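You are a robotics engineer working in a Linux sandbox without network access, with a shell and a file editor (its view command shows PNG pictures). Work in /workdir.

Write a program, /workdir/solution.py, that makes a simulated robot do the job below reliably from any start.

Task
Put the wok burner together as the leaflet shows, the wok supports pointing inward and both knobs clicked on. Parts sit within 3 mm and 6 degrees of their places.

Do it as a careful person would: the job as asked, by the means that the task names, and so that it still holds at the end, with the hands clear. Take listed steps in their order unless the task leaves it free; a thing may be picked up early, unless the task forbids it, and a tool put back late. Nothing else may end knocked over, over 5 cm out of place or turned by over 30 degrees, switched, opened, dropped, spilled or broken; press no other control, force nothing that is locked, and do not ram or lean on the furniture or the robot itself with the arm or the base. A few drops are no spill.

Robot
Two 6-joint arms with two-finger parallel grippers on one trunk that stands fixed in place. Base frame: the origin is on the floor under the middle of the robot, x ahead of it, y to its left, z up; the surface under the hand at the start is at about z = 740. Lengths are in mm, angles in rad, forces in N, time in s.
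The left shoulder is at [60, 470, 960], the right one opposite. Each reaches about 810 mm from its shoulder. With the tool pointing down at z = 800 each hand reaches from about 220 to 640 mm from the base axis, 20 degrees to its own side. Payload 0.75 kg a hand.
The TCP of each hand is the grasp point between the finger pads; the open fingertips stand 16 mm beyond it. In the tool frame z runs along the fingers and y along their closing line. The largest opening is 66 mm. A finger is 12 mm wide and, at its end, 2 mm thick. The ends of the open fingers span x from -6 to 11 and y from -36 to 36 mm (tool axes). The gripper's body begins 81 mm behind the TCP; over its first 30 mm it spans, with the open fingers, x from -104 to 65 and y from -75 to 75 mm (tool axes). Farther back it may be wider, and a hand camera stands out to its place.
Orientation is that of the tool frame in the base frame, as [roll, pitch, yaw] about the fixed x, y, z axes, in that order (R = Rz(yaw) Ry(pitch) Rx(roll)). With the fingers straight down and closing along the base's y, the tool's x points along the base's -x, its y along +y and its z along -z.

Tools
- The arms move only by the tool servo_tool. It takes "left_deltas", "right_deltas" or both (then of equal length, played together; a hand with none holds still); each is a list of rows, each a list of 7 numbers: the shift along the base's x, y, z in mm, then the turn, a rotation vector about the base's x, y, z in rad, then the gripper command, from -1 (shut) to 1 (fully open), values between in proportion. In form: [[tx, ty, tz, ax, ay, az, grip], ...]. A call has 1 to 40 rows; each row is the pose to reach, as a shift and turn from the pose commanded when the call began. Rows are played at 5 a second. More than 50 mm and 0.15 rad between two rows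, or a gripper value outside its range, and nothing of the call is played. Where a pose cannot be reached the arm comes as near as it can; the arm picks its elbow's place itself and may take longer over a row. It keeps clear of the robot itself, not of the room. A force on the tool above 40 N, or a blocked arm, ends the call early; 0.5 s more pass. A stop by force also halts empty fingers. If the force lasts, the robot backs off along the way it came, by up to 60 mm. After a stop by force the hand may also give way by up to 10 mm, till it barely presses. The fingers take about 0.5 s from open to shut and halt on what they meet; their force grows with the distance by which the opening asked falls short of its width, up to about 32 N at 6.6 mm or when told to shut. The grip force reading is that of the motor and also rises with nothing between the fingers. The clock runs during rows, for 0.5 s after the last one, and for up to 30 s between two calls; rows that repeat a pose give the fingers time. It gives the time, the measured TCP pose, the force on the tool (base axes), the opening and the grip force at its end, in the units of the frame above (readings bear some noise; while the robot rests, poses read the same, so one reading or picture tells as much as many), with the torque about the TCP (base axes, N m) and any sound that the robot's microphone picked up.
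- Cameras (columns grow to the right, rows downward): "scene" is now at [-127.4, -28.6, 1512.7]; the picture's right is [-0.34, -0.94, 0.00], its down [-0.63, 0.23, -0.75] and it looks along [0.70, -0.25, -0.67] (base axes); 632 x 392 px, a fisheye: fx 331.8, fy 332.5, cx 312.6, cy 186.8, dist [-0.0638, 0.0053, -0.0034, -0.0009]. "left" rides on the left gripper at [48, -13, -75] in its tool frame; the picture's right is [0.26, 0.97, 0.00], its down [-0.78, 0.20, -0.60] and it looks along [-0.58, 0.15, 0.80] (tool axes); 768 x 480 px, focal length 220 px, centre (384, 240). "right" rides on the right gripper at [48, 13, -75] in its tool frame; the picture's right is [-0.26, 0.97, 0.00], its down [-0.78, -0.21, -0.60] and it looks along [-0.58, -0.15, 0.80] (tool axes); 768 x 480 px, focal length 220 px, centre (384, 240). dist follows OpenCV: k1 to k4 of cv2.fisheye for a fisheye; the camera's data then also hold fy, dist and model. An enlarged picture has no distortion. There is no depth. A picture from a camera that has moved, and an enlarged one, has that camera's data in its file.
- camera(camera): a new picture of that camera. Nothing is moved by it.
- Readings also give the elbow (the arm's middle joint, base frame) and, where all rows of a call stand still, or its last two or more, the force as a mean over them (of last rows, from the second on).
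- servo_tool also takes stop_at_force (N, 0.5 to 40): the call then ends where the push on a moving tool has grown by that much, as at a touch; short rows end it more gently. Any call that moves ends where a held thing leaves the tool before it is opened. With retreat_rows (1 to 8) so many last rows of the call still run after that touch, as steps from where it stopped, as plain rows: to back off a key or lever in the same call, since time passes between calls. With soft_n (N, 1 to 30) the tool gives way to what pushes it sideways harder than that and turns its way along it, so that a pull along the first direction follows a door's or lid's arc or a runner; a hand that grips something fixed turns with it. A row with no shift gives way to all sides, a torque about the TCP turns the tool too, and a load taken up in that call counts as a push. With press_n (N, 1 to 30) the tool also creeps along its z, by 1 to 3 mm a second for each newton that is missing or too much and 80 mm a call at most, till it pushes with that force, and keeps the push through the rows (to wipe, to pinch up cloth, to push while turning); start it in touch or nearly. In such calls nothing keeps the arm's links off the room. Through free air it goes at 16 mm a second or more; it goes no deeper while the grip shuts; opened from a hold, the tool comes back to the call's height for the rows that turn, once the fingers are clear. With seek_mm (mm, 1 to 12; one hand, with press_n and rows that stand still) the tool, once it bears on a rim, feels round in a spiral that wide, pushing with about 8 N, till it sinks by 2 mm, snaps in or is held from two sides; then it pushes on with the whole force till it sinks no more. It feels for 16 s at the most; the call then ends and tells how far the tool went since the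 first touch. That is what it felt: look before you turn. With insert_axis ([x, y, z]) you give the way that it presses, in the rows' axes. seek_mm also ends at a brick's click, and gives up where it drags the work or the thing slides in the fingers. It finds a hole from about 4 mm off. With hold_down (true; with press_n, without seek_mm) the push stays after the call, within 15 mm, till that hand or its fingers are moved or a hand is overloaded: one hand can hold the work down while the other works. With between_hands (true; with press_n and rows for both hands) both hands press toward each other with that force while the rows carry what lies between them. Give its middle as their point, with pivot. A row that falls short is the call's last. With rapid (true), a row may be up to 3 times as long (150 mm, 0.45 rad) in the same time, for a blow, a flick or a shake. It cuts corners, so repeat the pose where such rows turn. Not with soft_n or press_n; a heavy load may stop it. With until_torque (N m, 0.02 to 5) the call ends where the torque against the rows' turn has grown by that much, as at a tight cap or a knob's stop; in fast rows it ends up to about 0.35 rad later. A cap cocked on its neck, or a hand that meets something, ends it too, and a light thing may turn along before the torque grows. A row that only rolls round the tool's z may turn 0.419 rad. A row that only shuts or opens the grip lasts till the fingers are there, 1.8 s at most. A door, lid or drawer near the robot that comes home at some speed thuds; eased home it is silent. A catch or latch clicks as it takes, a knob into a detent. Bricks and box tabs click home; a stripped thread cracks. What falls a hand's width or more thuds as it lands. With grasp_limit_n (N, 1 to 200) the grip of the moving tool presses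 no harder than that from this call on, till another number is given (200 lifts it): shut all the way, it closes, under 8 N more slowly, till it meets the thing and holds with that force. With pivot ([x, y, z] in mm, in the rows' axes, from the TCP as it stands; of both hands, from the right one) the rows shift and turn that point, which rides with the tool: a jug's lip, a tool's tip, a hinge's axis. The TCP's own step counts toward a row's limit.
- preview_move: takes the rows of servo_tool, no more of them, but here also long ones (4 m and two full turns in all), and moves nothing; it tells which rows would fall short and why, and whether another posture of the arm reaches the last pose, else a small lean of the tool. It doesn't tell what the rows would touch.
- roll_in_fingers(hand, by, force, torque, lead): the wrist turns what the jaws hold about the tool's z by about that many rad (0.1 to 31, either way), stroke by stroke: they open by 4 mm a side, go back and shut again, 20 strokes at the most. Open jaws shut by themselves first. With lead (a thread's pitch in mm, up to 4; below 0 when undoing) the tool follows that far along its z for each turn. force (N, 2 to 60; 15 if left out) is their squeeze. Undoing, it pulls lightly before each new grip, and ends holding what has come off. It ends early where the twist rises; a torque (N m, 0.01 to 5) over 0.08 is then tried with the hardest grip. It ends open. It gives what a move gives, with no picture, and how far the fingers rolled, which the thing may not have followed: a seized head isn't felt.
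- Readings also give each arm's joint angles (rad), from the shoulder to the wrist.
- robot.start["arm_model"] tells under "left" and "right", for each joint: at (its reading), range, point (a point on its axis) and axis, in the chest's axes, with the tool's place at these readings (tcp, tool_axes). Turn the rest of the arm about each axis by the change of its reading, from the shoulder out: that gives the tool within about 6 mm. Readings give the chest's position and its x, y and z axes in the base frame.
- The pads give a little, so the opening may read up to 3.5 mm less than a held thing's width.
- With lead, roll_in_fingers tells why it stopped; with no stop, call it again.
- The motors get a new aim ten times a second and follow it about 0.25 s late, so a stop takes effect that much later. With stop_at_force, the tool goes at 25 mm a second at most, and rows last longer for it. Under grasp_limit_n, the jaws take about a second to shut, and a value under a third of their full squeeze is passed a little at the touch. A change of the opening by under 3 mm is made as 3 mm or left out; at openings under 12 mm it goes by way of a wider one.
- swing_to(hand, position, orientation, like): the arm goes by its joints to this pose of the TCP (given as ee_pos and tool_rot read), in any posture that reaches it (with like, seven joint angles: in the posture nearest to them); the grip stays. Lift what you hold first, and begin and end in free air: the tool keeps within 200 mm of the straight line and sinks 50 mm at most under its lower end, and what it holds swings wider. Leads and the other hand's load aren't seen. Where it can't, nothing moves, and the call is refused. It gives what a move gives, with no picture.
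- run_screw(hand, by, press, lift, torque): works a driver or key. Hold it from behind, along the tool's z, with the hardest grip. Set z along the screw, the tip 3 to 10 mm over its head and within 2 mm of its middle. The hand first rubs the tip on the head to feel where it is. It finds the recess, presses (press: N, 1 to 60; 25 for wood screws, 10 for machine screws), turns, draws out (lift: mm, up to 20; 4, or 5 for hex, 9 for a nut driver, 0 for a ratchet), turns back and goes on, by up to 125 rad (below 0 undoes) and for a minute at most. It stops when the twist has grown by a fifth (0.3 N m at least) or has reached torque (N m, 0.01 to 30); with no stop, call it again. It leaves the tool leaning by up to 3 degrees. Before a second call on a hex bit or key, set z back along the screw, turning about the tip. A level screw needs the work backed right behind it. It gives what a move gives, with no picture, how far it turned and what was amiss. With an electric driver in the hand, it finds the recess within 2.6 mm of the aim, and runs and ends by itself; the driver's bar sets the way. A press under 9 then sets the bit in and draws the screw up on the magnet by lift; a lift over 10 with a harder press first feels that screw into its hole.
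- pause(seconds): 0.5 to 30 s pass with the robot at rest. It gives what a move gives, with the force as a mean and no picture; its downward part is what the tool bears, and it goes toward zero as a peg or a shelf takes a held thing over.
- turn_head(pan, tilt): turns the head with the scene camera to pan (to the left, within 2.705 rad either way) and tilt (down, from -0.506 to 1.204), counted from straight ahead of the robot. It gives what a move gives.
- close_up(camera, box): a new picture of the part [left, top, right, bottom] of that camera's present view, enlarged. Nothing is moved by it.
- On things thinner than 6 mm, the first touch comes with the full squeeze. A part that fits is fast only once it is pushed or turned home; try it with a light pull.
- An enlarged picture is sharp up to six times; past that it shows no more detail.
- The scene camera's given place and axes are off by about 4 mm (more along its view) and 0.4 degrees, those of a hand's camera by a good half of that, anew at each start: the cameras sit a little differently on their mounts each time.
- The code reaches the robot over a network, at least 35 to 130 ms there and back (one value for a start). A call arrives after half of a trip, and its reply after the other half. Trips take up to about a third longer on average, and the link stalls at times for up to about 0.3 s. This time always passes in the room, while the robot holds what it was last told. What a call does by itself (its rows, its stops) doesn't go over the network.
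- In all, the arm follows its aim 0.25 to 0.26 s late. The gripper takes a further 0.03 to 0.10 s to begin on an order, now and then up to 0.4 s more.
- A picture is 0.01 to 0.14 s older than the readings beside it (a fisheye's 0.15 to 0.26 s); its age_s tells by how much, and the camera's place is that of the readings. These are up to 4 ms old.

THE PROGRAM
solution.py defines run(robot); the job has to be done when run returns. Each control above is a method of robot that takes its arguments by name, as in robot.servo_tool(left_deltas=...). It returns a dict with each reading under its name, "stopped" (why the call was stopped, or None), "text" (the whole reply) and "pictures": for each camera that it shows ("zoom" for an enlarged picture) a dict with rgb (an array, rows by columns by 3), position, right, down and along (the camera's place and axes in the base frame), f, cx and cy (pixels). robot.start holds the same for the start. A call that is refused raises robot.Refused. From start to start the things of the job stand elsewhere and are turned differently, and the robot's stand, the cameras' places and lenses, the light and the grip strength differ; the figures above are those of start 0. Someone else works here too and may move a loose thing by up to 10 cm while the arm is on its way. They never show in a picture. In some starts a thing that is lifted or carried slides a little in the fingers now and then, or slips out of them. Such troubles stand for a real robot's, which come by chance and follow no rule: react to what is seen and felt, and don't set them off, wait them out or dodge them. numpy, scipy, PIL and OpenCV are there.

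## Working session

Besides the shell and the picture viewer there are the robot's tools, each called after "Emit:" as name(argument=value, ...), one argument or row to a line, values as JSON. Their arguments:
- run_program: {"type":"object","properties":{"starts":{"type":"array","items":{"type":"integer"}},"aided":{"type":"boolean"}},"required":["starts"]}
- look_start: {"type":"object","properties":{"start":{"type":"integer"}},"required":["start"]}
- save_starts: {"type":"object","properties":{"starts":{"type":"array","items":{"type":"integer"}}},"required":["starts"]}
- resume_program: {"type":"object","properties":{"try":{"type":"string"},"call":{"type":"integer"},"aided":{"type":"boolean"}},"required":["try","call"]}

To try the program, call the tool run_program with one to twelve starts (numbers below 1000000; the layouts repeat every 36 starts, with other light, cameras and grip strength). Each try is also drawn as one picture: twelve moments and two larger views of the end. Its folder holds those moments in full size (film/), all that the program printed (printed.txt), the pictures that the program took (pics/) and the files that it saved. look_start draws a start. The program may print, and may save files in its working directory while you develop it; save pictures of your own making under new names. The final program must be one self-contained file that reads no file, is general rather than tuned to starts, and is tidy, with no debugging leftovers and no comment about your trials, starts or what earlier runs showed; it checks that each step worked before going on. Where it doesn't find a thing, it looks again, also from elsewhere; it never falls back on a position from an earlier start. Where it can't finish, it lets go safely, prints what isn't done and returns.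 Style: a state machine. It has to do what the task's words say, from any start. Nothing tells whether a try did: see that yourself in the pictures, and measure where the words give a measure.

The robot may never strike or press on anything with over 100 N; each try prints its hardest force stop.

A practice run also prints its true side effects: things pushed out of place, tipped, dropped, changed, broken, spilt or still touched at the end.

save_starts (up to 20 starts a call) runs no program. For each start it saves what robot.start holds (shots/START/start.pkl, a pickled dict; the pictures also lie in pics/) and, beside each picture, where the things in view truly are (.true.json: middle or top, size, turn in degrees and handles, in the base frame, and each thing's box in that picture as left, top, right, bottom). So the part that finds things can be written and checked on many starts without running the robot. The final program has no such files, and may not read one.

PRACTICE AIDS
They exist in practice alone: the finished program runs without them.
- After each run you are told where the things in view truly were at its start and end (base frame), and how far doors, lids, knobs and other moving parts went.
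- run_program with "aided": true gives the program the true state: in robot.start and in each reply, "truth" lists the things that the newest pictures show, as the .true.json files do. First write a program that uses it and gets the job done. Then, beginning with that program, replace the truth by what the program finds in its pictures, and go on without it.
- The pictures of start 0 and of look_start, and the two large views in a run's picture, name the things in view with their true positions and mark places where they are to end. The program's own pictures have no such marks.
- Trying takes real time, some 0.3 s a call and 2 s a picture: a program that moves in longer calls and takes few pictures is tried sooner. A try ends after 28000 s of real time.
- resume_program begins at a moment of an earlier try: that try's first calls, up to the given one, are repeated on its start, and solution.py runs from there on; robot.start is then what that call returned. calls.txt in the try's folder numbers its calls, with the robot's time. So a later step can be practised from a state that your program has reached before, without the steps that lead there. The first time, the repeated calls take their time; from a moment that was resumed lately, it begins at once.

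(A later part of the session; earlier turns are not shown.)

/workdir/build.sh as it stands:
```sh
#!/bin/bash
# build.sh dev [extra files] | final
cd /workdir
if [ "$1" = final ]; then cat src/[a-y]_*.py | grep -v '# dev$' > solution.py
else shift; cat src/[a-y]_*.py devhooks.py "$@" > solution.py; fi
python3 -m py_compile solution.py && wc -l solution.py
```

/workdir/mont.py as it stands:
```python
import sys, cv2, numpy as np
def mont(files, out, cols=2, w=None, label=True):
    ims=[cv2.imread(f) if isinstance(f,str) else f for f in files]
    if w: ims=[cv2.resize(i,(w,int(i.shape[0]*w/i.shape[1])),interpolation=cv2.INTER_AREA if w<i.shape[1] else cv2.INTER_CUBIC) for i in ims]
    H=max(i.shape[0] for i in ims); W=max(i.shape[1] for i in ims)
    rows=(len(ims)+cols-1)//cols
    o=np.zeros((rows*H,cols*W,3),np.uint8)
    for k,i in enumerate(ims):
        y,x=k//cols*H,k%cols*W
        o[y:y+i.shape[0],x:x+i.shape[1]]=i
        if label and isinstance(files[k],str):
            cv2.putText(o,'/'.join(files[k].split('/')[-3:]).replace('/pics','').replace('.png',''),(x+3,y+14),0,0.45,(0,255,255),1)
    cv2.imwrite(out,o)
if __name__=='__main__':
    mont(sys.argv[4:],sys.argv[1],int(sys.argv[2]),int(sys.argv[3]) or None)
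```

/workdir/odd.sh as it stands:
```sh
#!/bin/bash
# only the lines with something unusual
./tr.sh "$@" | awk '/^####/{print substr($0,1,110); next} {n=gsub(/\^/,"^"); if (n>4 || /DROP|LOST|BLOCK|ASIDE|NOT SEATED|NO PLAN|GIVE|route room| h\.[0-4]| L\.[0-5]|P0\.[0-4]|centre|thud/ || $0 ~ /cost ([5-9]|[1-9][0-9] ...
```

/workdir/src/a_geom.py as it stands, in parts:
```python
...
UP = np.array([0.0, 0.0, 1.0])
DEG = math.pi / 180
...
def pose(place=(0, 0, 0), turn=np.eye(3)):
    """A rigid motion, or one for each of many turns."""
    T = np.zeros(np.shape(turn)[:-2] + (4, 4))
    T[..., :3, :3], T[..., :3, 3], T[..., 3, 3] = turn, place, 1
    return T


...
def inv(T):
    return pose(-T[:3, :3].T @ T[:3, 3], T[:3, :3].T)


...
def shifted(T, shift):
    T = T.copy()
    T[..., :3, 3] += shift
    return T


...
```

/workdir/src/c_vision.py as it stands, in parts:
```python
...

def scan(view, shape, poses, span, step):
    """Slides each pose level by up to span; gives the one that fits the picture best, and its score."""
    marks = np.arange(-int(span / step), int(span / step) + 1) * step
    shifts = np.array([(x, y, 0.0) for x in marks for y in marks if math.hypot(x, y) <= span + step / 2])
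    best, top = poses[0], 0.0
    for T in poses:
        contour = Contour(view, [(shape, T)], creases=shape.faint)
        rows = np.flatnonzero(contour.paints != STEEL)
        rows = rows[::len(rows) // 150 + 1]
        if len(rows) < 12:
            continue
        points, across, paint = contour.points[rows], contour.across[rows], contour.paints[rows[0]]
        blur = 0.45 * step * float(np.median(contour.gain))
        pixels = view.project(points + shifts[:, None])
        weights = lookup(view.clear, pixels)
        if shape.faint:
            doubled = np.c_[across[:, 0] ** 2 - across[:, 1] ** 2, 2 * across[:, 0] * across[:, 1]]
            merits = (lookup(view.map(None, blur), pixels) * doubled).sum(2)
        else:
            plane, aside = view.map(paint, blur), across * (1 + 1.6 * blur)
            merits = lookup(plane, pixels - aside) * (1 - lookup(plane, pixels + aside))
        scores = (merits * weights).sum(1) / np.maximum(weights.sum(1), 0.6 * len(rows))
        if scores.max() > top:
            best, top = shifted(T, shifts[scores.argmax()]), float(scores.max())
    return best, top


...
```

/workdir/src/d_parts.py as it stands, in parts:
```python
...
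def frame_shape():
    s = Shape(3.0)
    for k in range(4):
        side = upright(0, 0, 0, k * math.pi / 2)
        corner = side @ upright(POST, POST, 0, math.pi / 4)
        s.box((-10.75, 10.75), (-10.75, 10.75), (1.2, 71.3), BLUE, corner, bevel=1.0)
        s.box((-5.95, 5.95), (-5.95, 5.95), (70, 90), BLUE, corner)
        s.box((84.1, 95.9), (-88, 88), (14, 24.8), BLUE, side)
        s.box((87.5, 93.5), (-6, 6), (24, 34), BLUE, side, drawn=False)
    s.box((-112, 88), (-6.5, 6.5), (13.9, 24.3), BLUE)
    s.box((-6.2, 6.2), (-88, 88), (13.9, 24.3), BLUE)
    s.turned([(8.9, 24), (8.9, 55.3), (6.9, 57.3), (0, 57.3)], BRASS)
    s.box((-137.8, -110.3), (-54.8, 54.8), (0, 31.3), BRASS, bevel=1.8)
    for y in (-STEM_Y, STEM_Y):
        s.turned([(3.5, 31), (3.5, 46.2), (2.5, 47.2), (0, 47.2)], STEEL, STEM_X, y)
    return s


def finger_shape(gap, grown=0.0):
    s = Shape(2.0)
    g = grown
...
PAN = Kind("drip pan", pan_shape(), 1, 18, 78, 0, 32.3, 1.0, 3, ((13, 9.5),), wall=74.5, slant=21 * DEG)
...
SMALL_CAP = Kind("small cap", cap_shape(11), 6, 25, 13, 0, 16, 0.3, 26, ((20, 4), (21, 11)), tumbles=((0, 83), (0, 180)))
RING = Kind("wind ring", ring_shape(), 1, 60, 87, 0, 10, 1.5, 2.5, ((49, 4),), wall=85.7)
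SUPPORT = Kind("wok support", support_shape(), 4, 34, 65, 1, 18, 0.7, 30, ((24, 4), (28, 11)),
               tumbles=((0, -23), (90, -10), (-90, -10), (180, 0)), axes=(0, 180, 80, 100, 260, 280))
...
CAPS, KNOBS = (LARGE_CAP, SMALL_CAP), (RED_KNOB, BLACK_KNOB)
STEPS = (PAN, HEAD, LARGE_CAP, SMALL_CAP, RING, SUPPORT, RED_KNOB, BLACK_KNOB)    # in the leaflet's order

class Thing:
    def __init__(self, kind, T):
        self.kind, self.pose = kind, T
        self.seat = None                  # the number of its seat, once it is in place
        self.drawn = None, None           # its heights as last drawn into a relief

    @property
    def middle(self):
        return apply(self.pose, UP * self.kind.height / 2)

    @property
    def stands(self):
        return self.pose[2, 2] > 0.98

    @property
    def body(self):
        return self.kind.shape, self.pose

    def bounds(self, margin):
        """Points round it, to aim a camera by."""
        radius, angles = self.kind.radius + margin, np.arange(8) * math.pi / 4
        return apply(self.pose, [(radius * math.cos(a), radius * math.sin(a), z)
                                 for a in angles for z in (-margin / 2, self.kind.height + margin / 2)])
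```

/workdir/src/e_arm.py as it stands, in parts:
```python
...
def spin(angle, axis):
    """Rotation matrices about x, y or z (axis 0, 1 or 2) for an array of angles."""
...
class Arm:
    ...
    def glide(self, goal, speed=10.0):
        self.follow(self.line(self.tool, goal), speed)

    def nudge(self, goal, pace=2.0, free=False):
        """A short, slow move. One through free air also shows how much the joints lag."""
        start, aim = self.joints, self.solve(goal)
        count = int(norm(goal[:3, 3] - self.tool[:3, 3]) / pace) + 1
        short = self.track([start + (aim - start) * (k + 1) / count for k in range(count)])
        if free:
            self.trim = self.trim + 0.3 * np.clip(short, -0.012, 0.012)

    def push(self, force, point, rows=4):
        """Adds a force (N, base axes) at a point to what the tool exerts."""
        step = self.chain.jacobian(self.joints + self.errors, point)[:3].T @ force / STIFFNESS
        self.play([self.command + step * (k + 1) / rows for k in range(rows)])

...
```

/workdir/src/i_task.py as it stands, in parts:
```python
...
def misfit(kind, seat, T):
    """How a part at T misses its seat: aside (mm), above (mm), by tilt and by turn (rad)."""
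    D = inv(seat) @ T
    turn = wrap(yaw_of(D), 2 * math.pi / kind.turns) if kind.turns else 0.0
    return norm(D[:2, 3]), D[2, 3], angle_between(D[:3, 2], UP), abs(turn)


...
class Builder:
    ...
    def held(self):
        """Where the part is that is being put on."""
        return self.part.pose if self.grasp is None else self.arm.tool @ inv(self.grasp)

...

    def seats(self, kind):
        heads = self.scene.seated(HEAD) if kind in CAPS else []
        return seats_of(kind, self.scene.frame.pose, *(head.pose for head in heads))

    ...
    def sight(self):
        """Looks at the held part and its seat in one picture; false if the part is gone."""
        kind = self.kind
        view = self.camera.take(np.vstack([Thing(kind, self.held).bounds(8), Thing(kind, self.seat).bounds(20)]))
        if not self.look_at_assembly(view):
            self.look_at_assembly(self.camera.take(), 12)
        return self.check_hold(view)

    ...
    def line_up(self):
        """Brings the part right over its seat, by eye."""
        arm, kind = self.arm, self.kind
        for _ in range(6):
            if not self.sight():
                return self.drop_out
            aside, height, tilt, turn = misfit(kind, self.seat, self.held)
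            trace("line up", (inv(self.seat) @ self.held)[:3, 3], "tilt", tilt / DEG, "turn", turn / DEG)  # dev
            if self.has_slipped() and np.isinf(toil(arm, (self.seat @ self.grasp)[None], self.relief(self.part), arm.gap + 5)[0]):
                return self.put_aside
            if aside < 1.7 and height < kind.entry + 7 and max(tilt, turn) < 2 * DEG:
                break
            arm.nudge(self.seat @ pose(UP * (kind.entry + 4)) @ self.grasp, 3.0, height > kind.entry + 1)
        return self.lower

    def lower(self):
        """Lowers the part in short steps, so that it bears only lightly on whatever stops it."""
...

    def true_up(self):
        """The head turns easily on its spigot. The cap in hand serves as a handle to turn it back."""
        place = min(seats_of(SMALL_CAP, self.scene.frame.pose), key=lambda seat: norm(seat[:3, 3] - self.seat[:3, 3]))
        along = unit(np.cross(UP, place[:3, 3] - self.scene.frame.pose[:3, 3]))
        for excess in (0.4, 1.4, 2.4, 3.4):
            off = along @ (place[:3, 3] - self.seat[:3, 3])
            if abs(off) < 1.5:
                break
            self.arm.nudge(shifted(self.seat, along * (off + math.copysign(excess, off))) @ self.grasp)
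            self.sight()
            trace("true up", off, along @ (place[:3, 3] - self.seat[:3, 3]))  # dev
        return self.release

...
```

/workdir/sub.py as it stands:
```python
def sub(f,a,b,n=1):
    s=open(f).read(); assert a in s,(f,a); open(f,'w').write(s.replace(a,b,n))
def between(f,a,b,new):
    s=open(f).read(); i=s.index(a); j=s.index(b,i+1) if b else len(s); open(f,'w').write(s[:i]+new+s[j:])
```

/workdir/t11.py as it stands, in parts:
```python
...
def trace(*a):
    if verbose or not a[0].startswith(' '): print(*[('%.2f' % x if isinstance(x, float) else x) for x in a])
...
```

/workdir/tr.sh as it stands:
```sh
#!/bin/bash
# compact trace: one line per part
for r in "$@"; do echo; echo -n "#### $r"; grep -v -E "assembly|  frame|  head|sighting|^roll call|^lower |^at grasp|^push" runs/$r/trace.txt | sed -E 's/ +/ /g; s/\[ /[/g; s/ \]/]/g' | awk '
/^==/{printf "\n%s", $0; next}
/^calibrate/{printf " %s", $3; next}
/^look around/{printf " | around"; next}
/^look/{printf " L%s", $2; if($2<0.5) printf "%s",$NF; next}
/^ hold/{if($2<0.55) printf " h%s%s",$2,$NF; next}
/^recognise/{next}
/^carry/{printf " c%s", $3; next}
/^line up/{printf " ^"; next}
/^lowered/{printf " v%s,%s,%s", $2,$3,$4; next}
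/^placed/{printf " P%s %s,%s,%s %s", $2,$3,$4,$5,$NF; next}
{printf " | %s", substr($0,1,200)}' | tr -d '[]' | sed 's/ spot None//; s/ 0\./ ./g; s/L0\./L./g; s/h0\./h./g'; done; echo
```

```bash
cd /workdir && cat > miss.py <<'EOF'
import sys,glob,re,collections
E={'drip pan':32.3,'burner head':29.3,'large cap':16,'small cap':16,'wind ring':10,'wok support':18,'red knob':14,'black knob':14}
S=collections.defaultdict(list)
for pat in sys.argv[1:]:
  for f in sorted(glob.glob(f'runs/{pat}/trace.txt')):
    for l in open(f):
        if l.startswith('=='): k=' '.join(l.split()[1:3]); S[k].append([])
        if l.startswith('lowered'):
            v=[float(x) for x in re.findall(r'-?\d+\.?\d*',l)]
            S[k][-1].append(v[2]<E[k]-6.5 and (v[0]**2+v[1]**2)**.5<2.5)
for k in E:
    a=[x for x in S[k] if x]; print(k,len(a),'misses per part:',dict(sorted(collections.Counter(len(x)-sum(x) for x in a).items())))
EOF
python3 miss.py '019*' '020*' '021*'
```

```text
drip pan 12 misses per part: {0: 12}
burner head 10 misses per part: {0: 10}
large cap 10 misses per part: {0: 10}
small cap 54 misses per part: {0: 54}
wind ring 9 misses per part: {0: 6, 1: 2, 8: 1}
wok support 32 misses per part: {0: 27, 1: 2, 2: 3}
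red knob 9 misses per part: {0: 5, 1: 1, 2: 2, 4: 1}
black knob 8 misses per part: {0: 5, 1: 1, 3: 1, 6: 1}
```

```bash
cd /workdir && cat > ed.py <<'EOF'
from sub import *
between('src/i_task.py','''        return self.lower

    def lower(self):''','    def true_up(self):','''        return self.enter if kind in SNUG else self.lower

    def aim_at(self, height):
        """Moves the part to a height over its seat; the more often it has missed, the farther round that."""
        spiral = 0.55 * math.sqrt(max(self.misses - 1, 0)) * spin(2.4 * self.misses, 2)[:, 0]
        self.arm.nudge(self.seat @ pose(spiral + UP * height) @ self.grasp)
        trace("lower", height, (inv(self.seat) @ self.held)[:3, 3])  # dev

    def enter(self):
        """Sets a snug part on its peg and bears straight down, a little more each time, till it slips on."""
        self.aim_at(self.kind.entry - 3)
        for _ in range(5):
            if self.height < self.kind.entry - 5.5:
                return self.lower
            self.arm.push(-UP * 1.5, self.held[:3, 3], 3)
        return self.lower if self.height < self.kind.entry - 5 else self.check_depth

    def lower(self):
        """Lowers the part in short steps, so that it bears only lightly on whatever stops it."""
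        entry, floor = self.kind.entry, 2.0 if self.kind in KNOBS else -3.0
        height, stalls = min(self.height, entry), 0
        while height > floor + 4.5 and stalls < 2:
            self.aim_at(max(height - (7 if height > entry - 10 else 12), floor))
            height, stalls = min(self.height, height), 0 if self.height < height - 2.5 else stalls + 1
        return self.check_depth

    def check_depth(self):
        """Looks whether the part has gone on; if not, lifts it to try again."""
        arm, kind = self.arm, self.kind
        if not self.sight():
            return self.drop_out
        aside, height, tilt, _ = misfit(kind, self.seat, self.held)
        trace("lowered", (inv(self.seat) @ self.held)[:3, 3], "tilt", tilt / DEG)  # dev
        if height < kind.entry - 6.5 and aside < 2.5:
            return {SMALL_CAP: self.true_up, RING: self.centre}.get(kind, self.release)
        self.misses += 1
        arm.glide(shifted(arm.tool, UP * (kind.entry + 6 - height)), 4.0)
        if self.misses < 6:
            return self.line_up
        arm.shunned.append(arm.joints)
        return self.put_aside

''')
sub('src/i_task.py','''    def seats(self, kind):''','''    @property
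    def height(self):
        """How far it is above that."""
        return misfit(self.kind, self.seat, self.held)[1]

    def seats(self, kind):''')
sub('src/d_parts.py','''STEPS = (PAN''','''SNUG = (SUPPORT, *KNOBS)
STEPS = (PAN''')
sub('src/d_parts.py','''    return s



def cap_shape''','''    return s


def cap_shape''')
sub('src/c_vision.py','''[:, 0]



def scan''','''[:, 0]


def scan''')
EOF
python3 ed.py && ./build.sh dev
```

```text
2112 solution.py
```

Emit:
run_program(
  starts=[16,17,1,5,10,12,14,15],
)

```text
start 16: the program ran to its end; ended at 950 s after 636 calls; force stops 0; side effects: none; picture: runs/024_start16/film.png
truly, at the start (base frame, mm): enamel drip pan middle [567.0, -321.0, 749.0], turned -90.0 degrees; burner head middle [394.0, 150.0, 767.0], turned -87.0 degrees; small flame cap middle [708.0, -254.0, 752.0], turned -91.0 degrees; small flame cap middle [414.0, -263.0, 752.0], turned -51.0 degrees; small flame cap middle [422.0, -375.0, 752.0], turned -113.0 degrees; small flame cap middle [369.0, -483.0, 752.0], turned 56.0 degrees; small flame cap middle [352.0, -273.0, 752.0], turned 111.0 degrees; small flame cap middle [677.0, -314.0, 752.0], turned -105.0 degrees; large flame cap middle [543.0, -583.0, 752.0], turned -35.0 degrees; wind ring middle [578.0, 155.0, 770.0], turned -105.0 degrees; wok support middle [461.0, -533.0, 757.0], turned 35.0 degrees; wok support middle [740.0, -449.0, 757.0], turned 119.0 degrees; wok support middle [728.0, 314.0, 757.0], turned -37.0 degrees; wok support middle [484.0, 391.0, 757.0], turned -94.0 degrees; red valve knob middle [411.0, 350.0, 751.0], turned 142.0 degrees; black valve knob middle [583.0, 325.0, 751.0], turned -123.0 degrees
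truly, at the end (base frame, mm): enamel drip pan middle [506.0, -94.0, 773.0], turned -67.0 degrees; burner head middle [506.0, -95.0, 794.0], turned -150.0 degrees; small flame cap middle [466.0, -118.0, 818.0], turned -94.0 degrees; small flame cap middle [546.0, -117.0, 818.0], turned -155.0 degrees; small flame cap middle [506.0, -49.0, 818.0], turned -158.0 degrees; small flame cap middle [506.0, -141.0, 818.0], turned 2.0 degrees; small flame cap middle [466.0, -72.0, 818.0], turned -18.0 degrees; small flame cap middle [546.0, -72.0, 818.0], turned -76.0 degrees; large flame cap middle [506.0, -95.0, 818.0], turned 80.0 degrees; wind ring middle [507.0, -94.0, 794.0], turned 29.0 degrees; wok support middle [579.0, -168.0, 827.0], turned -46.0 degrees; wok support middle [433.0, -168.0, 827.0], turned -135.0 degrees; wok support middle [579.0, -22.0, 827.0], turned 46.0 degrees; wok support middle [434.0, -22.0, 827.0], turned 135.0 degrees; red valve knob middle [382.0, -61.0, 782.0], turned -153.0 degrees; black valve knob middle [382.0, -129.0, 782.0], turned -118.0 degrees

start 17: the program ran to its end; ended at 440 s after 331 calls; force stops 1, the hardest at 40 N; side effects: none; picture: runs/024_start17/film.png
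truly, at the start (base frame, mm): enamel drip pan middle [483.0, -382.0, 749.0], turned -90.0 degrees; burner head middle [280.0, 92.0, 767.0], turned -94.0 degrees; small flame cap middle [291.0, -4.0, 752.0], turned -87.0 degrees; small flame cap middle [356.0, -618.0, 752.0], turned -124.0 degrees; small flame cap middle [351.0, -551.0, 752.0], turned -69.0 degrees; small flame cap middle [432.0, -495.0, 752.0], turned 56.0 degrees; small flame cap middle [501.0, -538.0, 752.0], turned 106.0 degrees; small flame cap middle [355.0, -317.0, 752.0], turned -69.0 degrees; large flame cap middle [209.0, -250.0, 752.0], turned -141.0 degrees; wind ring middle [474.0, 108.0, 770.0], turned 90.0 degrees; wok support middle [232.0, -503.0, 757.0], turned 128.0 degrees; wok support middle [334.0, -414.0, 757.0], turned -90.0 degrees; wok support middle [666.0, 267.0, 757.0], turned 137.0 degrees; wok support middle [477.0, 321.0, 757.0], turned 173.0 degrees; red valve knob middle [278.0, 230.0, 751.0], turned 139.0 degrees; black valve knob middle [260.0, 320.0, 751.0], turned 36.0 degrees
truly, at the end (base frame, mm): enamel drip pan middle [408.0, -127.0, 773.0], turned -70.0 degrees; burner head middle [407.0, -127.0, 794.0], turned -115.0 degrees; small flame cap middle [427.0, -85.0, 818.0], turned -148.0 degrees; small flame cap middle [388.0, -169.0, 818.0], turned -47.0 degrees; small flame cap middle [362.0, -130.0, 818.0], turned -6.0 degrees; small flame cap middle [433.0, -165.0, 818.0], turned -5.0 degrees; small flame cap middle [381.0, -89.0, 818.0], turned -154.0 degrees; small flame cap middle [453.0, -123.0, 818.0], turned -78.0 degrees; large flame cap middle [407.0, -127.0, 818.0], turned 35.0 degrees; wind ring middle [419.0, 84.0, 770.0], turned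 -130.0 degrees; wok support middle [232.0, -503.0, 757.0], turned 128.0 degrees; wok support middle [334.0, -414.0, 757.0], turned -90.0 degrees; wok support middle [666.0, 267.0, 757.0], turned 137.0 degrees; wok support middle [477.0, 321.0, 757.0], turned 173.0 degrees; red valve knob middle [278.0, 230.0, 751.0], turned 139.0 degrees; black valve knob middle [260.0, 320.0, 751.0], turned 36.0 degrees
not done: 1 x wind ring
not done: 4 x wok support
not done: 1 x red knob
not done: 1 x black knob

start 1: the program ran to its end; ended at 729 s after 517 calls; force stops 0; side effects: none; picture: runs/024_start1/film.png
truly, at the start (base frame, mm): enamel drip pan middle [569.0, -539.0, 749.0], turned 122.0 degrees; burner head middle [270.0, 51.0, 767.0], turned -80.0 degrees; small flame cap middle [233.0, -201.0, 752.0], turned -164.0 degrees; small flame cap middle [477.0, -319.0, 752.0], turned -128.0 degrees; small flame cap middle [394.0, -366.0, 752.0], turned 9.0 degrees; small flame cap middle [323.0, -452.0, 752.0], turned -103.0 degrees; small flame cap middle [227.0, -292.0, 752.0], turned 174.0 degrees; small flame cap middle [260.0, -457.0, 752.0], turned -176.0 degrees; large flame cap middle [311.0, -558.0, 752.0], turned -63.0 degrees; wind ring middle [478.0, 110.0, 770.0], turned 89.0 degrees; wok support middle [254.0, -529.0, 757.0], turned 88.0 degrees; wok support middle [302.0, -624.0, 757.0], turned -169.0 degrees; wok support middle [371.0, 261.0, 757.0], turned 9.0 degrees; wok support middle [599.0, 274.0, 757.0], turned 86.0 degrees; red valve knob middle [455.0, 314.0, 751.0], turned -139.0 degrees; black valve knob middle [224.0, -105.0, 751.0], turned -171.0 degrees
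truly, at the end (base frame, mm): enamel drip pan middle [407.0, -145.0, 773.0], turned 176.0 degrees; burner head middle [406.0, -144.0, 794.0], turned -150.0 degrees; small flame cap middle [446.0, -121.0, 818.0], turned 74.0 degrees; small flame cap middle [367.0, -121.0, 819.0], turned -147.0 degrees; small flame cap middle [446.0, -167.0, 818.0], turned 99.0 degrees; small flame cap middle [406.0, -190.0, 818.0], turned -38.0 degrees; small flame cap middle [407.0, -98.0, 818.0], turned 69.0 degrees; small flame cap middle [366.0, -167.0, 819.0], turned -150.0 degrees; large flame cap middle [406.0, -144.0, 818.0], turned -3.0 degrees; wind ring middle [406.0, -144.0, 794.0], turned 8.0 degrees; wok support middle [479.0, -217.0, 827.0], turned -46.0 degrees; wok support middle [480.0, -72.0, 827.0], turned 44.0 degrees; wok support middle [333.0, -216.0, 827.0], turned -135.0 degrees; wok support middle [335.0, -70.0, 827.0], turned 140.0 degrees; red valve knob middle [282.0, -109.0, 782.0], turned -29.0 degrees; black valve knob middle [282.0, -177.0, 782.0], turned 13.0 degrees

start 5: the program ran to its end; ended at 822 s after 601 calls; force stops 0; side effects: none; picture: runs/024_start5/film.png
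truly, at the start (base frame, mm): enamel drip pan middle [479.0, -324.0, 749.0], turned -86.0 degrees; burner head middle [279.0, 147.0, 767.0], turned 88.0 degrees; small flame cap middle [240.0, -362.0, 752.0], turned 67.0 degrees; small flame cap middle [310.0, -479.0, 752.0], turned -134.0 degrees; small flame cap middle [282.0, -277.0, 752.0], turned -28.0 degrees; small flame cap middle [325.0, 49.0, 752.0], turned 47.0 degrees; small flame cap middle [512.0, -550.0, 752.0], turned -145.0 degrees; small flame cap middle [218.0, -174.0, 752.0], turned -127.0 degrees; large flame cap middle [387.0, -501.0, 752.0], turned -157.0 degrees; wind ring middle [496.0, 127.0, 770.0], turned -99.0 degrees; wok support middle [345.0, -398.0, 757.0], turned -79.0 degrees; wok support middle [586.0, -485.0, 757.0], turned -79.0 degrees; wok support middle [668.0, 195.0, 757.0], turned 178.0 degrees; wok support middle [479.0, 289.0, 757.0], turned 2.0 degrees; red valve knob middle [513.0, 363.0, 751.0], turned 25.0 degrees; black valve knob middle [359.0, 250.0, 751.0], turned -174.0 degrees
truly, at the end (base frame, mm): enamel drip pan middle [407.0, -95.0, 773.0], turned -69.0 degrees; burner head middle [406.0, -96.0, 794.0], turned 30.0 degrees; small flame cap middle [407.0, -141.0, 818.0], turned 136.0 degrees; small flame cap middle [446.0, -118.0, 818.0], turned -179.0 degrees; small flame cap middle [446.0, -73.0, 818.0], turned -32.0 degrees; small flame cap middle [406.0, -49.0, 818.0], turned 74.0 degrees; small flame cap middle [366.0, -72.0, 818.0], turned -140.0 degrees; small flame cap middle [366.0, -118.0, 818.0], turned 123.0 degrees; large flame cap middle [406.0, -96.0, 818.0], turned -100.0 degrees; wind ring middle [407.0, -96.0, 794.0], turned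 -168.0 degrees; wok support middle [334.0, -167.0, 827.0], turned -135.0 degrees; wok support middle [479.0, -23.0, 827.0], turned 45.0 degrees; wok support middle [479.0, -168.0, 827.0], turned -45.0 degrees; wok support middle [333.0, -24.0, 827.0], turned 133.0 degrees; red valve knob middle [283.0, -61.0, 782.0], turned -78.0 degrees; black valve knob middle [282.0, -129.0, 782.0], turned 82.0 degrees

start 10: the program ran to its end; ended at 718 s after 528 calls; force stops 0; side effects: none; picture: runs/024_start10/film.png
truly, at the start (base frame, mm): enamel drip pan middle [529.0, -313.0, 749.0], turned -88.0 degrees; burner head middle [355.0, 107.0, 767.0], turned -90.0 degrees; small flame cap middle [352.0, -262.0, 752.0], turned 95.0 degrees; small flame cap middle [386.0, -313.0, 752.0], turned -81.0 degrees; small flame cap middle [557.0, -495.0, 752.0], turned -24.0 degrees; small flame cap middle [342.0, -441.0, 752.0], turned 99.0 degrees; small flame cap middle [263.0, -297.0, 752.0], turned -62.0 degrees; large flame cap middle [714.0, -442.0, 752.0], turned -151.0 degrees; wind ring middle [541.0, 119.0, 770.0], turned -91.0 degrees; wok support middle [442.0, -490.0, 757.0], turned -56.0 degrees; wok support middle [544.0, -557.0, 757.0], turned -7.0 degrees; wok support middle [545.0, 401.0, 757.0], turned 23.0 degrees; wok support middle [487.0, 291.0, 757.0], turned -7.0 degrees; red valve knob middle [386.0, 329.0, 751.0], turned -113.0 degrees; black valve knob middle [265.0, 15.0, 751.0], turned -92.0 degrees; burner frame middle [440.0, -95.0, 785.0], turned -90.0 degrees
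truly, at the end (base frame, mm): enamel drip pan middle [456.0, -94.0, 773.0], turned -70.0 degrees; burner head middle [457.0, -95.0, 794.0], turned -89.0 degrees; small flame cap middle [496.0, -72.0, 818.0], turned 32.0 degrees; small flame cap middle [416.0, -72.0, 818.0], turned -104.0 degrees; small flame cap middle [497.0, -118.0, 818.0], turned -25.0 degrees; small flame cap middle [457.0, -141.0, 818.0], turned 154.0 degrees; small flame cap middle [417.0, -118.0, 818.0], turned -55.0 degrees; small flame cap middle [456.0, -49.0, 818.0], turned -164.0 degrees; large flame cap middle [457.0, -95.0, 818.0], turned -145.0 degrees; wind ring middle [457.0, -96.0, 794.0], turned -81.0 degrees; wok support middle [529.0, -23.0, 827.0], turned 45.0 degrees; wok support middle [529.0, -168.0, 827.0], turned -45.0 degrees; wok support middle [383.0, -23.0, 827.0], turned 135.0 degrees; wok support middle [384.0, -167.0, 827.0], turned -135.0 degrees; red valve knob middle [332.0, -61.0, 782.0], turned -54.0 degrees; black valve knob middle [332.0, -129.0, 782.0], turned -99.0 degrees

start 12: the program ran to its end; ended at 781 s after 556 calls; force stops 0; side effects: none; picture: runs/024_start12/film.png
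truly, at the start (base frame, mm): enamel drip pan middle [525.0, -265.0, 749.0], turned 2.0 degrees; burner head middle [326.0, 238.0, 767.0], turned -90.0 degrees; small flame cap middle [342.0, -277.0, 752.0], turned -74.0 degrees; small flame cap middle [408.0, -278.0, 752.0], turned -156.0 degrees; small flame cap middle [488.0, -412.0, 752.0], turned -138.0 degrees; small flame cap middle [393.0, -194.0, 752.0], turned 118.0 degrees; small flame cap middle [504.0, -465.0, 752.0], turned -10.0 degrees; small flame cap middle [406.0, -349.0, 752.0], turned -101.0 degrees; large flame cap middle [306.0, -194.0, 752.0], turned 108.0 degrees; wind ring middle [536.0, 256.0, 770.0], turned 4.0 degrees; wok support middle [384.0, -453.0, 757.0], turned 167.0 degrees; wok support middle [607.0, -431.0, 757.0], turned 10.0 degrees; wok support middle [511.0, 424.0, 757.0], turned 57.0 degrees; wok support middle [755.0, 396.0, 757.0], turned 176.0 degrees; red valve knob middle [415.0, 477.0, 751.0], turned -76.0 degrees; black valve knob middle [305.0, 396.0, 751.0], turned 142.0 degrees
truly, at the end (base frame, mm): enamel drip pan middle [456.0, 6.0, 773.0], turned 42.0 degrees; burner head middle [456.0, 5.0, 794.0], turned -30.0 degrees; small flame cap middle [415.0, -17.0, 818.0], turned 16.0 degrees; small flame cap middle [416.0, 29.0, 818.0], turned 163.0 degrees; small flame cap middle [495.0, -18.0, 818.0], turned -2.0 degrees; small flame cap middle [495.0, 27.0, 818.0], turned -164.0 degrees; small flame cap middle [456.0, 51.0, 818.0], turned 129.0 degrees; small flame cap middle [455.0, -41.0, 818.0], turned 8.0 degrees; large flame cap middle [455.0, 5.0, 818.0], turned -156.0 degrees; wind ring middle [456.0, 4.0, 794.0], turned -10.0 degrees; wok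 support middle [530.0, -67.0, 827.0], turned -49.0 degrees; wok support middle [383.0, 78.0, 827.0], turned 134.0 degrees; wok support middle [529.0, 78.0, 827.0], turned 45.0 degrees; wok support middle [383.0, -68.0, 827.0], turned -135.0 degrees; red valve knob middle [332.0, 39.0, 782.0], turned -107.0 degrees; black valve knob middle [332.0, -29.0, 782.0], turned 1.0 degrees

start 14: the program ran to its end; ended at 754 s after 528 calls; force stops 0; side effects: none; picture: runs/024_start14/film.png
truly, at the start (base frame, mm): enamel drip pan middle [347.0, -259.0, 749.0], turned -99.0 degrees; burner head middle [314.0, 213.0, 767.0], turned -82.0 degrees; small flame cap middle [218.0, -258.0, 752.0], turned -135.0 degrees; small flame cap middle [233.0, -111.0, 752.0], turned 168.0 degrees; small flame cap middle [231.0, -512.0, 752.0], turned 66.0 degrees; small flame cap middle [223.0, -181.0, 752.0], turned -80.0 degrees; small flame cap middle [451.0, -510.0, 752.0], turned -158.0 degrees; small flame cap middle [242.0, -454.0, 752.0], turned -64.0 degrees; large flame cap middle [340.0, -515.0, 752.0], turned -121.0 degrees; wind ring middle [501.0, 231.0, 770.0], turned -4.0 degrees; wok support middle [549.0, -421.0, 757.0], turned -20.0 degrees; wok support middle [260.0, -404.0, 757.0], turned -179.0 degrees; wok support middle [500.0, 395.0, 757.0], turned -66.0 degrees; wok support middle [258.0, 324.0, 757.0], turned -18.0 degrees; red valve knob middle [346.0, 321.0, 751.0], turned -20.0 degrees; black valve knob middle [321.0, 390.0, 751.0], turned -104.0 degrees
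truly, at the end (base frame, mm): enamel drip pan middle [408.0, -45.0, 773.0], turned -69.0 degrees; burner head middle [407.0, -44.0, 794.0], turned -29.0 degrees; small flame cap middle [367.0, -22.0, 819.0], turned 37.0 degrees; small flame cap middle [446.0, -20.0, 818.0], turned 49.0 degrees; small flame cap middle [406.0, 2.0, 818.0], turned -13.0 degrees; small flame cap middle [368.0, -68.0, 819.0], turned -165.0 degrees; small flame cap middle [447.0, -66.0, 818.0], turned 23.0 degrees; small flame cap middle [407.0, -90.0, 818.0], turned 85.0 degrees; large flame cap middle [407.0, -44.0, 818.0], turned -145.0 degrees; wind ring middle [407.0, -45.0, 794.0], turned -50.0 degrees; wok support middle [334.0, -117.0, 827.0], turned -135.0 degrees; wok support middle [480.0, -117.0, 827.0], turned -44.0 degrees; wok support middle [333.0, 28.0, 827.0], turned 135.0 degrees; wok support middle [479.0, 29.0, 827.0], turned 45.0 degrees; red valve knob middle [283.0, -11.0, 782.0], turned -36.0 degrees; black valve knob middle [283.0, -79.0, 782.0], turned -39.0 degrees

start 15: the program ran to its end; ended at 783 s after 542 calls; force stops 0; side effects: none; picture: runs/024_start15/film.png
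truly, at the start (base frame, mm): enamel drip pan middle [545.0, -384.0, 749.0], turned 110.0 degrees; burner head middle [337.0, 85.0, 767.0], turned 154.0 degrees; small flame cap middle [381.0, -328.0, 752.0], turned -180.0 degrees; small flame cap middle [364.0, -416.0, 752.0], turned 99.0 degrees; small flame cap middle [317.0, -296.0, 752.0], turned 156.0 degrees; small flame cap middle [285.0, -190.0, 752.0], turned -106.0 degrees; small flame cap middle [402.0, -477.0, 752.0], turned 54.0 degrees; small flame cap middle [457.0, -548.0, 752.0], turned 88.0 degrees; large flame cap middle [334.0, -614.0, 752.0], turned -148.0 degrees; wind ring middle [537.0, 92.0, 770.0], turned -82.0 degrees; wok support middle [595.0, -579.0, 757.0], turned 39.0 degrees; wok support middle [512.0, -559.0, 757.0], turned -81.0 degrees; wok support middle [326.0, 313.0, 757.0], turned -140.0 degrees; wok support middle [702.0, 200.0, 757.0], turned 133.0 degrees; red valve knob middle [320.0, 206.0, 751.0], turned -65.0 degrees; black valve knob middle [489.0, 252.0, 751.0], turned -8.0 degrees
truly, at the end (base frame, mm): enamel drip pan middle [457.0, -145.0, 773.0], turned 153.0 degrees; burner head middle [456.0, -145.0, 794.0], turned 91.0 degrees; small flame cap middle [495.0, -121.0, 818.0], turned 148.0 degrees; small flame cap middle [417.0, -169.0, 818.0], turned 130.0 degrees; small flame cap middle [457.0, -190.0, 818.0], turned 172.0 degrees; small flame cap middle [455.0, -99.0, 818.0], turned -95.0 degrees; small flame cap middle [496.0, -166.0, 818.0], turned 68.0 degrees; small flame cap middle [416.0, -123.0, 818.0], turned 90.0 degrees; large flame cap middle [456.0, -144.0, 818.0], turned -80.0 degrees; wind ring middle [456.0, -145.0, 794.0], turned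 -141.0 degrees; wok support middle [529.0, -72.0, 827.0], turned 45.0 degrees; wok support middle [383.0, -72.0, 827.0], turned 135.0 degrees; wok support middle [528.0, -217.0, 827.0], turned -45.0 degrees; wok support middle [383.0, -218.0, 827.0], turned -135.0 degrees; red valve knob middle [332.0, -111.0, 782.0], turned -139.0 degrees; black valve knob middle [332.0, -179.0, 782.0], turned -139.0 degrees
```

```bash
cd /workdir && W=600 ./odd.sh 024_start16 024_start17 024_start1 024_start5 024_start10 024_start12 024_start14 024_start15; python3 miss.py '024*'; tail -60 runs/024_start17/trace.txt | cut -c1-260
```

```text
#### 024_start16 | frame .89 502.9 -89.5 .01 | leaflet .75 262.1 24.4 4.42 #1 .83 .82 .92 .90
== burner head right 322.9 30.4 seat 0 lean 15.00 cost 1.02 L.93 L.92 | !! stopped in row 4 (right hand): the held thing left the tool | BLOCKED grip stopped in row 4 (right hand): the held thing left the tool | DROP OUT gap .00 | LOST
== burner head right 324.5 30.9 seat 0 lean 15.00 cost 1.04 L.00#26 | LOST
== burner head left 362.6 119.3 seat None spot 322.9 30.4 lean 10.00 cost 7.42 L.88 L.87 | set down .4 .6 .2
== wind ring left 575.6 160.4 seat 0 lean 40.00 cost 4.14 L.58 L.59 c0.18 ^ ^ ^ ^ h.45#110 v-1.1,-1.2,6.3 h.48#111 ^ ^ | PUT ASIDE 1.79 540.6 150.4 740.2 -0. -0. 1. | set down -6.3 -6.3 12.9
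== wind ring left 540.6 150.4 seat 0 lean 40.00 cost 4.18 L.00#114 | LOST
== wind ring left 561.6 143.8 seat 0 lean 40.00 cost 4.14 L.73 L.70 c0.22 ^ ^ ^ ^ v1.6,-1.,0.3 h.49#127 | centre 1.8 -0.4 .5 h.50#128 | centre 1.9 -0.3 1. | centre 1.7 -0.6 .7 h.53#130 | centre 1.6 -0.5 .5 P0.57 2.1,0.8,-0.1 #131
== wok support left 746. 304.9 seat None spot 402.9 110.4 lean 40.00 cost 11.06 L.97 L.98 | set down -1.2 -1. -1.1
#### 024_start17 | frame .89 415. -144.6 -0.11 | leaflet .70 208.3 93.6 -1.49 #1 .83 .86 .88 .87
== small cap right 363.2 -615.8 seat 4 lean 5.00 cost .31 L.77 L.76 c0.08 h.43#74 ^ h.44#75 ^ v0.1,-0.4,0.1 P0.70 .2,-0.3,0.2 #77
== wind ring left 482.8 107.1 seat 0 lean 40.00 cost 3.97 L.61 L.55 c2.72 ^ ^ ^ ^ ^ ^ v-3.1,-3.,20.6 ^ ^ ^ ^ ^ ^ | PUT ASIDE 1.86 433. 75.4 740.2 . -0. 1. | BLOCKED set_down fell short | PUT ASIDE 1.86 413. 75.4 740.2 . -0. 1. | !! stops so far: 1 | !! stops so far: 2, the hardest at 40 N stopped in row 7 (left hand): the force on the tool passed its limit at 40 N | BLOCKED set_down stopped in row 7 (left hand): the force on the tool passed its limit at 40 N (the readings are from after the s
#### 024_start1 | frame .91 411.3 -138.3 .40 | leaflet .69 226.2 102.2 -4.00 #1 .87 .87 .86 .88 | around+
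== drip pan right 575.4 -529.2 seat 0 lean 21.56 cost .20 L.81 L.85 h.41#12 c0.11 h.50#14 ^ ^ ^ v1.5,-0.2,5.9 P0.83 .3,-0.9,0.2 #18
== small cap right 328.8 -444.3 seat 5 lean 5.00 cost .48 L.77 L.77 c0.02 h.47#56 ^ h.54#57 ^ v-0.5,0.5,0.3 P0.69 -0.4,0.5,0.2 #59
== wind ring left 482.2 116.8 seat 0 lean 35.00 cost 2.82 L.60 L.61 c0.09 ^ ^ v1.6,-0.1,-0.1 | centre 1. -0.7 -0. | centre 2.4 -0.6 5. | centre 1. .2 1.6 P0.82 .3,0.3,0.6 #94
== black knob right 228.3 -100.4 seat 0 lean 15.00 cost 2.52 L.73 L.55 h.50#144 c0.42 ^ ^ v0.8,-0.6,3. P0.49 .2,0.2,-0.6 #149 | !! heard: snap
#### 024_start5 | frame .63 409.7 -99.2 .21 | leaflet .76 227.5 -23.2 1.50 #1 .78 .90 .92 .89
== small cap right 244.6 -363.3 seat 5 lean 10.00 cost .56 L.89 L.76 c0.02 h.42#81 ^ ^ v0.4,-0.2,0.3 P0.74 .6,-0.2,0.1 #84
== wind ring left 499.4 119.2 seat 0 lean 20.00 cost .92 L.73 L.78 c0.11 ^ ^ v2.2,1.1,1.2 | centre 1.4 .8 1.5 | centre .3 .6 1. P0.86 .1,0.6,0.8 #102
== wok support left 642.6 187.5 seat None spot 309. 80.5 lean 25.00 cost 6.00 L.99 L.99 h.44#133 | set down 1.4 -1.5 1.1
== red knob left 514.3 351.8 seat 0 lean 10.00 cost .60 L.81 L.86 c0.51 ^ ^ v2.2,-3.,10.6 ^ ^ | PUT ASIDE 1.76 341.1 40.6 742. -0.1 -0.1 1. | set down 1.2 2.5 7.6
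#### 024_start10 | frame .92 456.9 -100.4 .01 | leaflet .52 251.1 18.6 -2.00 #1 .80 .82 .84 .86
== small cap right 343.5 -446.1 seat 4 lean 5.00 cost .30 L.76 L.77 c0.01 h.47#74 ^ h.51#75 ^ v0.2,0.2,0.5 P0.69 .3,0.3,0.2 #77
== small cap right 264.8 -302.2 seat 3 lean 5.00 cost .86 L.75 L.77 c0.50 h.46#82 ^ h.40#83 ^ v0.1,0.4,0.8 P0.70 .,0.4,0.3 #85
== black knob right 266.5 9.7 seat 0 lean 5.00 cost .75 L.65 L.54 c0.04 h.54#142 ^ h.48#143 ^ h.50#144 v1.5,2.9,12.1 h.52#145 ^ h.51#146 ^ h.50#147 v0.3,1.1,3.4 P0.54 1.,0.2,0.2 #148 | !! heard: snap
#### 024_start12 | frame .89 455.6 7.6 .02 | leaflet .69 257.1 -20.2 .93 #1 .89 .88 .90 .87
== small cap right 407.3 -275.1 seat 1 lean 20.00 cost 1.07 L.00#61 | LOST
== small cap right 405.3 -346.6 seat 3 lean 10.00 cost .34 L.85 L.79 c0.23 ^ ^ ^ ^ ^ ^ v-0.2,0.4,1.5 P0.76 .3,0.,0.3 #86
== wind ring left 534.9 258.2 seat 0 lean 10.00 cost .02 L.76 L.81 c0.01 | !! stopped in row 6 (left hand): the held thing left the tool | BLOCKED carry stopped in row 6 (left hand): the held thing left the tool | DROP OUT gap .00 | LOST
== wok support left 729.5 399.3 seat None spot 315.6 -112.5 lean 30.00 cost 5.84 L.99 L.99 | set down -1.6 1. 1.
#### 024_start14 | frame .90 409.9 -48. -0.10 | leaflet .42 211.9 -106.3 4.06 #1 .79 .86 .83 .85
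== small cap right 235.6 -516.1 seat 0 lean 15.00 cost 1.42 L.97 L.81 c0.57 ^ ^ v0.2,3.7,3.1 ^ ^ v-2.2,1.,16.3 ^ ^ ^ ^ v0.1,-0.3,0.5 P1.00 -0.1,-0.4,0.3 #65
== wind ring left 506.3 228.3 seat 0 lean 10.00 cost .04 L.77 L.76 c0.02 ^ ^ v1.6,0.5,0.1 | centre 1.2 -0.2 .9 | centre 1.1 -0.3 .9 P0.86 1.,-0.1,0.4 #105
#### 024_start15 | frame .65 458.2 -144.9 .49 | leaflet .56 240.4 53.7 6.66 #1 .83 .81 .92 .91
== small cap right 368.7 -413.3 seat 4 lean 5.00 cost .79 L.77 L.76 c0.50 h.48#77 ^ h.48#78 ^ v-0.5,-0.1,1.6 P0.69 -0.2,-0.1,0.1 #80
== wind ring right 308.6 53.9 seat 0 lean 10.00 cost .00 L.81 L.86 c0.00 ^ ^ v-2.1,0.,0.3 | centre -1.8 .7 -0.1 | centre -1. .8 -0.1 | centre -0.3 .8 -0.1 P0.97 -0.3,0.4,0.1 #95
== wok support left 682.3 214.2 seat None spot 336.9 14.1 lean 35.00 cost 5.43 L.97 L.99 | set down -0.6 1.2 -0.
drip pan 8 misses per part: {0: 7, 1: 1}
burner head 8 misses per part: {0: 8}
large cap 8 misses per part: {0: 7, 1: 1}
small cap 48 misses per part: {0: 46, 1: 1, 2: 1}
wind ring 9 misses per part: {0: 7, 1: 2}
wok support 28 misses per part: {0: 27, 1: 1}
red knob 8 misses per part: {0: 5, 1: 3}
black knob 7 misses per part: {0: 5, 1: 2}
  searched 0.50 0.72
  assembly 0.72 [ 26.7  44.4 -75.4 -42.3  86.9  13.8] #89
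  assembly 0.77 [ 28.6  41.4 -70.4 -36.5  80.6   9.3]
  hold 0.79 gap 2.50 [-2.1 -2.4  8.2] [-9.   1.3 -2.6] #90
line up [-16.5  -2.7  47.5] tilt 10.37 turn 0.00
  assembly 0.81 [ 31.1  37.4 -69.8 -34.6  73.8   8.6]
  hold 0.76 gap 2.80 [ 3.4 -9.3 -3.7] [-9.1 -3.1  1.8] #91
line up [ -7.5 -16.1  31. ] tilt 11.29 turn 0.00
  assembly 0.61 [ 33.4  35.1 -67.7 -33.1  70.7  11.2]
  hold 0.87 gap 2.50 [-3.  16.2  2.8] [19.4  3.2 -0.5] #92
line up [ 0.1 16.2 16.6] tilt 19.72 turn 0.00
  assembly 0.85 [ 32.9  30.2 -56.3 -25.5  61.8   4.6]
  hold 0.63 gap 3.10 [-1.1 -0.2  2.1] [-1.   1.4 -0.3] #93
line up [-2.5 -0.  18.4] tilt 2.79 turn 0.00
  assembly 0.88 [ 34.4  28.7 -54.8 -21.5  57.5   1.1]
  hold 0.68 gap 3.10 [-1.3  1.5  1.2] [-0.9  1.1 -1.2] #94
line up [-2.2  0.6 20.3] tilt 2.27 turn 0.00
  assembly 0.87 [ 35.   28.5 -54.2 -20.2  55.3   0.1]
  hold 0.74 gap 3.40 [-0.9  1.2  1.7] [-0.7  1.2 -0.9] #95
line up [-2.6 -0.3 20.5] tilt 2.43 turn 0.00
lower 3 [-1.8 -3.6 18.3]
lower 3 [-1.4 -4.9 17.6]
  assembly 0.85 [ 35.8  27.9 -54.  -19.1  53.    0.2]
  hold 0.93 gap 4.50 [-1.2  1.6  2.2] [-1.1  1.6 -1.3] #96
lowered [-3.1 -3.  20.6] tilt 3.52
  assembly 0.83 [ 36.1  27.3 -53.3 -19.   51.9   0.4]
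  hold 0.86 gap 4.20 [ 0.6  1.5 -1.3] [ 0.4 -0.7 -0.6] #97
line up [-3.  -3.4 20.7] tilt 3.86 turn 0.00
  assembly 0.84 [ 36.7  27.4 -52.8 -18.5  50.6   1. ]
  hold 0.86 gap 4.20 [ 0.1  0.4 -0.7] [ 0.2 -0.3 -0.1] #98
line up [-2.7 -2.3 19.5] tilt 1.33 turn 0.00
  assembly 0.86 [ 36.5  27.1 -52.9 -18.   50.6   0.6]
  hold 0.88 gap 4.20 [-0.1  0.1 -0. ] [-0.   0.  -0.1] #99
line up [-2.4 -2.  19.3] tilt 1.19 turn 0.00
  assembly 0.86 [ 36.7  27.2 -52.6 -17.4  50.2   0.4]
  hold 0.88 gap 4.20 [-0.2 -0.4  0.7] [-0.2  0.4  0.1] #100
line up [-1.6 -1.6 19. ] tilt 1.75 turn 0.00
  assembly 0.86 [ 36.9  27.2 -52.3 -17.6  50.1   0.4]
  hold 0.92 gap 4.50 [-0.5 -0.1  0.8] [-0.4  0.5 -0.1] #101
line up [-1.7 -1.2 19.4] tilt 1.38 turn 0.00
  assembly 0.87 [ 37.1  27.  -52.3 -17.   49.7   0.4]
  hold 0.94 gap 4.50 [-0.2  0.2  0. ] [-0.1  0.1 -0.1] #102
line up [-1.7 -1.4 19.9] tilt 0.79 turn 0.00
PUT ASIDE 1.86 [433.   75.4 740.2] [ 0. -0.  1.]
BLOCKED set_down fell short
PUT ASIDE 1.86 [413.   75.4 740.2] [ 0. -0.  1.]
!! stops so far: 1
!! stops so far: 2, the hardest at 40 N stopped in row 7 (left hand): the force on the tool passed its limit at 40 N (the readings are from after the stop); the commanded pose is now the measured one
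BLOCKED set_down stopped in row 7 (left hand): the force on the tool passed its limit at 40 N (the readings are from after the stop); the commanded pose is now the measured one
PUT ASIDE 1.88 [413.   75.4 740.2] [ 0. -0.  1.]
!! stops so far: 2, the hardest at 40 N
!! stops so far: 2, the hardest at 40 N
  hold 0.84 gap 2.80 [ 0.3 -3.8 -0.2] [ 0.4 -0.4  2.3] #103
!! stops so far: 2, the hardest at 40 N
!! stops so far: 2, the hardest at 40 N
set down [ -6.6 -11.5  18.2]
!! stops so far: 2, the hardest at 40 N
!! stops so far: 2, the hardest at 40 N
!! stops so far: 2, the hardest at 40 N
roll call [18.  55.6 49.5 46.6 66.1 57.4 54.  95.1]
```

```bash
cd /workdir && grep -n -A22 "== wind ring" runs/024_start17/trace.txt | cut -c1-200 | head -30; tail -8 runs/024_start17/trace.txt | cut -c1-200;  python3 mont.py v/m.png 3 600 runs/024_start17/v/0{85,86,87,88,89,90,91,92,93}_*.jpg
```

```text
356:== wind ring left [482.8 107.1] seat 0 spot None lean 40.00 cost 3.97
357-look 0.61 [ 5.3 -4.  -0. ] [-8.4  2.8 42.7] [ 43.3  34.2 -70.6 -35.3  99.   20.3] #86
358-look 0.55 [-0.1  0.1 -0. ] [ 1.1 -1.1 28.2] [ 42.2  36.2 -74.4 -34.9  97.   15. ] #87
359-at grasp [-0.6 -0.  -0.8]
360-  hold 0.80 gap 2.20 [-5.2 11.4 12.7] [18.1  8.9  1.5] #88
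361-carry cost 2.72
362-  searched 0.50 0.72
363-  assembly 0.72 [ 26.7  44.4 -75.4 -42.3  86.9  13.8] #89
364-  assembly 0.77 [ 28.6  41.4 -70.4 -36.5  80.6   9.3]
365-  hold 0.79 gap 2.50 [-2.1 -2.4  8.2] [-9.   1.3 -2.6] #90
366-line up [-16.5  -2.7  47.5] tilt 10.37 turn 0.00
367-  assembly 0.81 [ 31.1  37.4 -69.8 -34.6  73.8   8.6]
368-  hold 0.76 gap 2.80 [ 3.4 -9.3 -3.7] [-9.1 -3.1  1.8] #91
369-line up [ -7.5 -16.1  31. ] tilt 11.29 turn 0.00
370-  assembly 0.61 [ 33.4  35.1 -67.7 -33.1  70.7  11.2]
371-  hold 0.87 gap 2.50 [-3.  16.2  2.8] [19.4  3.2 -0.5] #92
372-line up [ 0.1 16.2 16.6] tilt 19.72 turn 0.00
373-  assembly 0.85 [ 32.9  30.2 -56.3 -25.5  61.8   4.6]
374-  hold 0.63 gap 3.10 [-1.1 -0.2  2.1] [-1.   1.4 -0.3] #93
375-line up [-2.5 -0.  18.4] tilt 2.79 turn 0.00
376-  assembly 0.88 [ 34.4  28.7 -54.8 -21.5  57.5   1.1]
377-  hold 0.68 gap 3.10 [-1.3  1.5  1.2] [-0.9  1.1 -1.2] #94
378-line up [-2.2  0.6 20.3] tilt 2.27 turn 0.00
  hold 0.84 gap 2.80 [ 0.3 -3.8 -0.2] [ 0.4 -0.4  2.3] #103
!! stops so far: 2, the hardest at 40 N
!! stops so far: 2, the hardest at 40 N
set down [ -6.6 -11.5  18.2]
!! stops so far: 2, the hardest at 40 N
!! stops so far: 2, the hardest at 40 N
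!! stops so far: 2, the hardest at 40 N
roll call [18.  55.6 49.5 46.6 66.1 57.4 54.  95.1]
```

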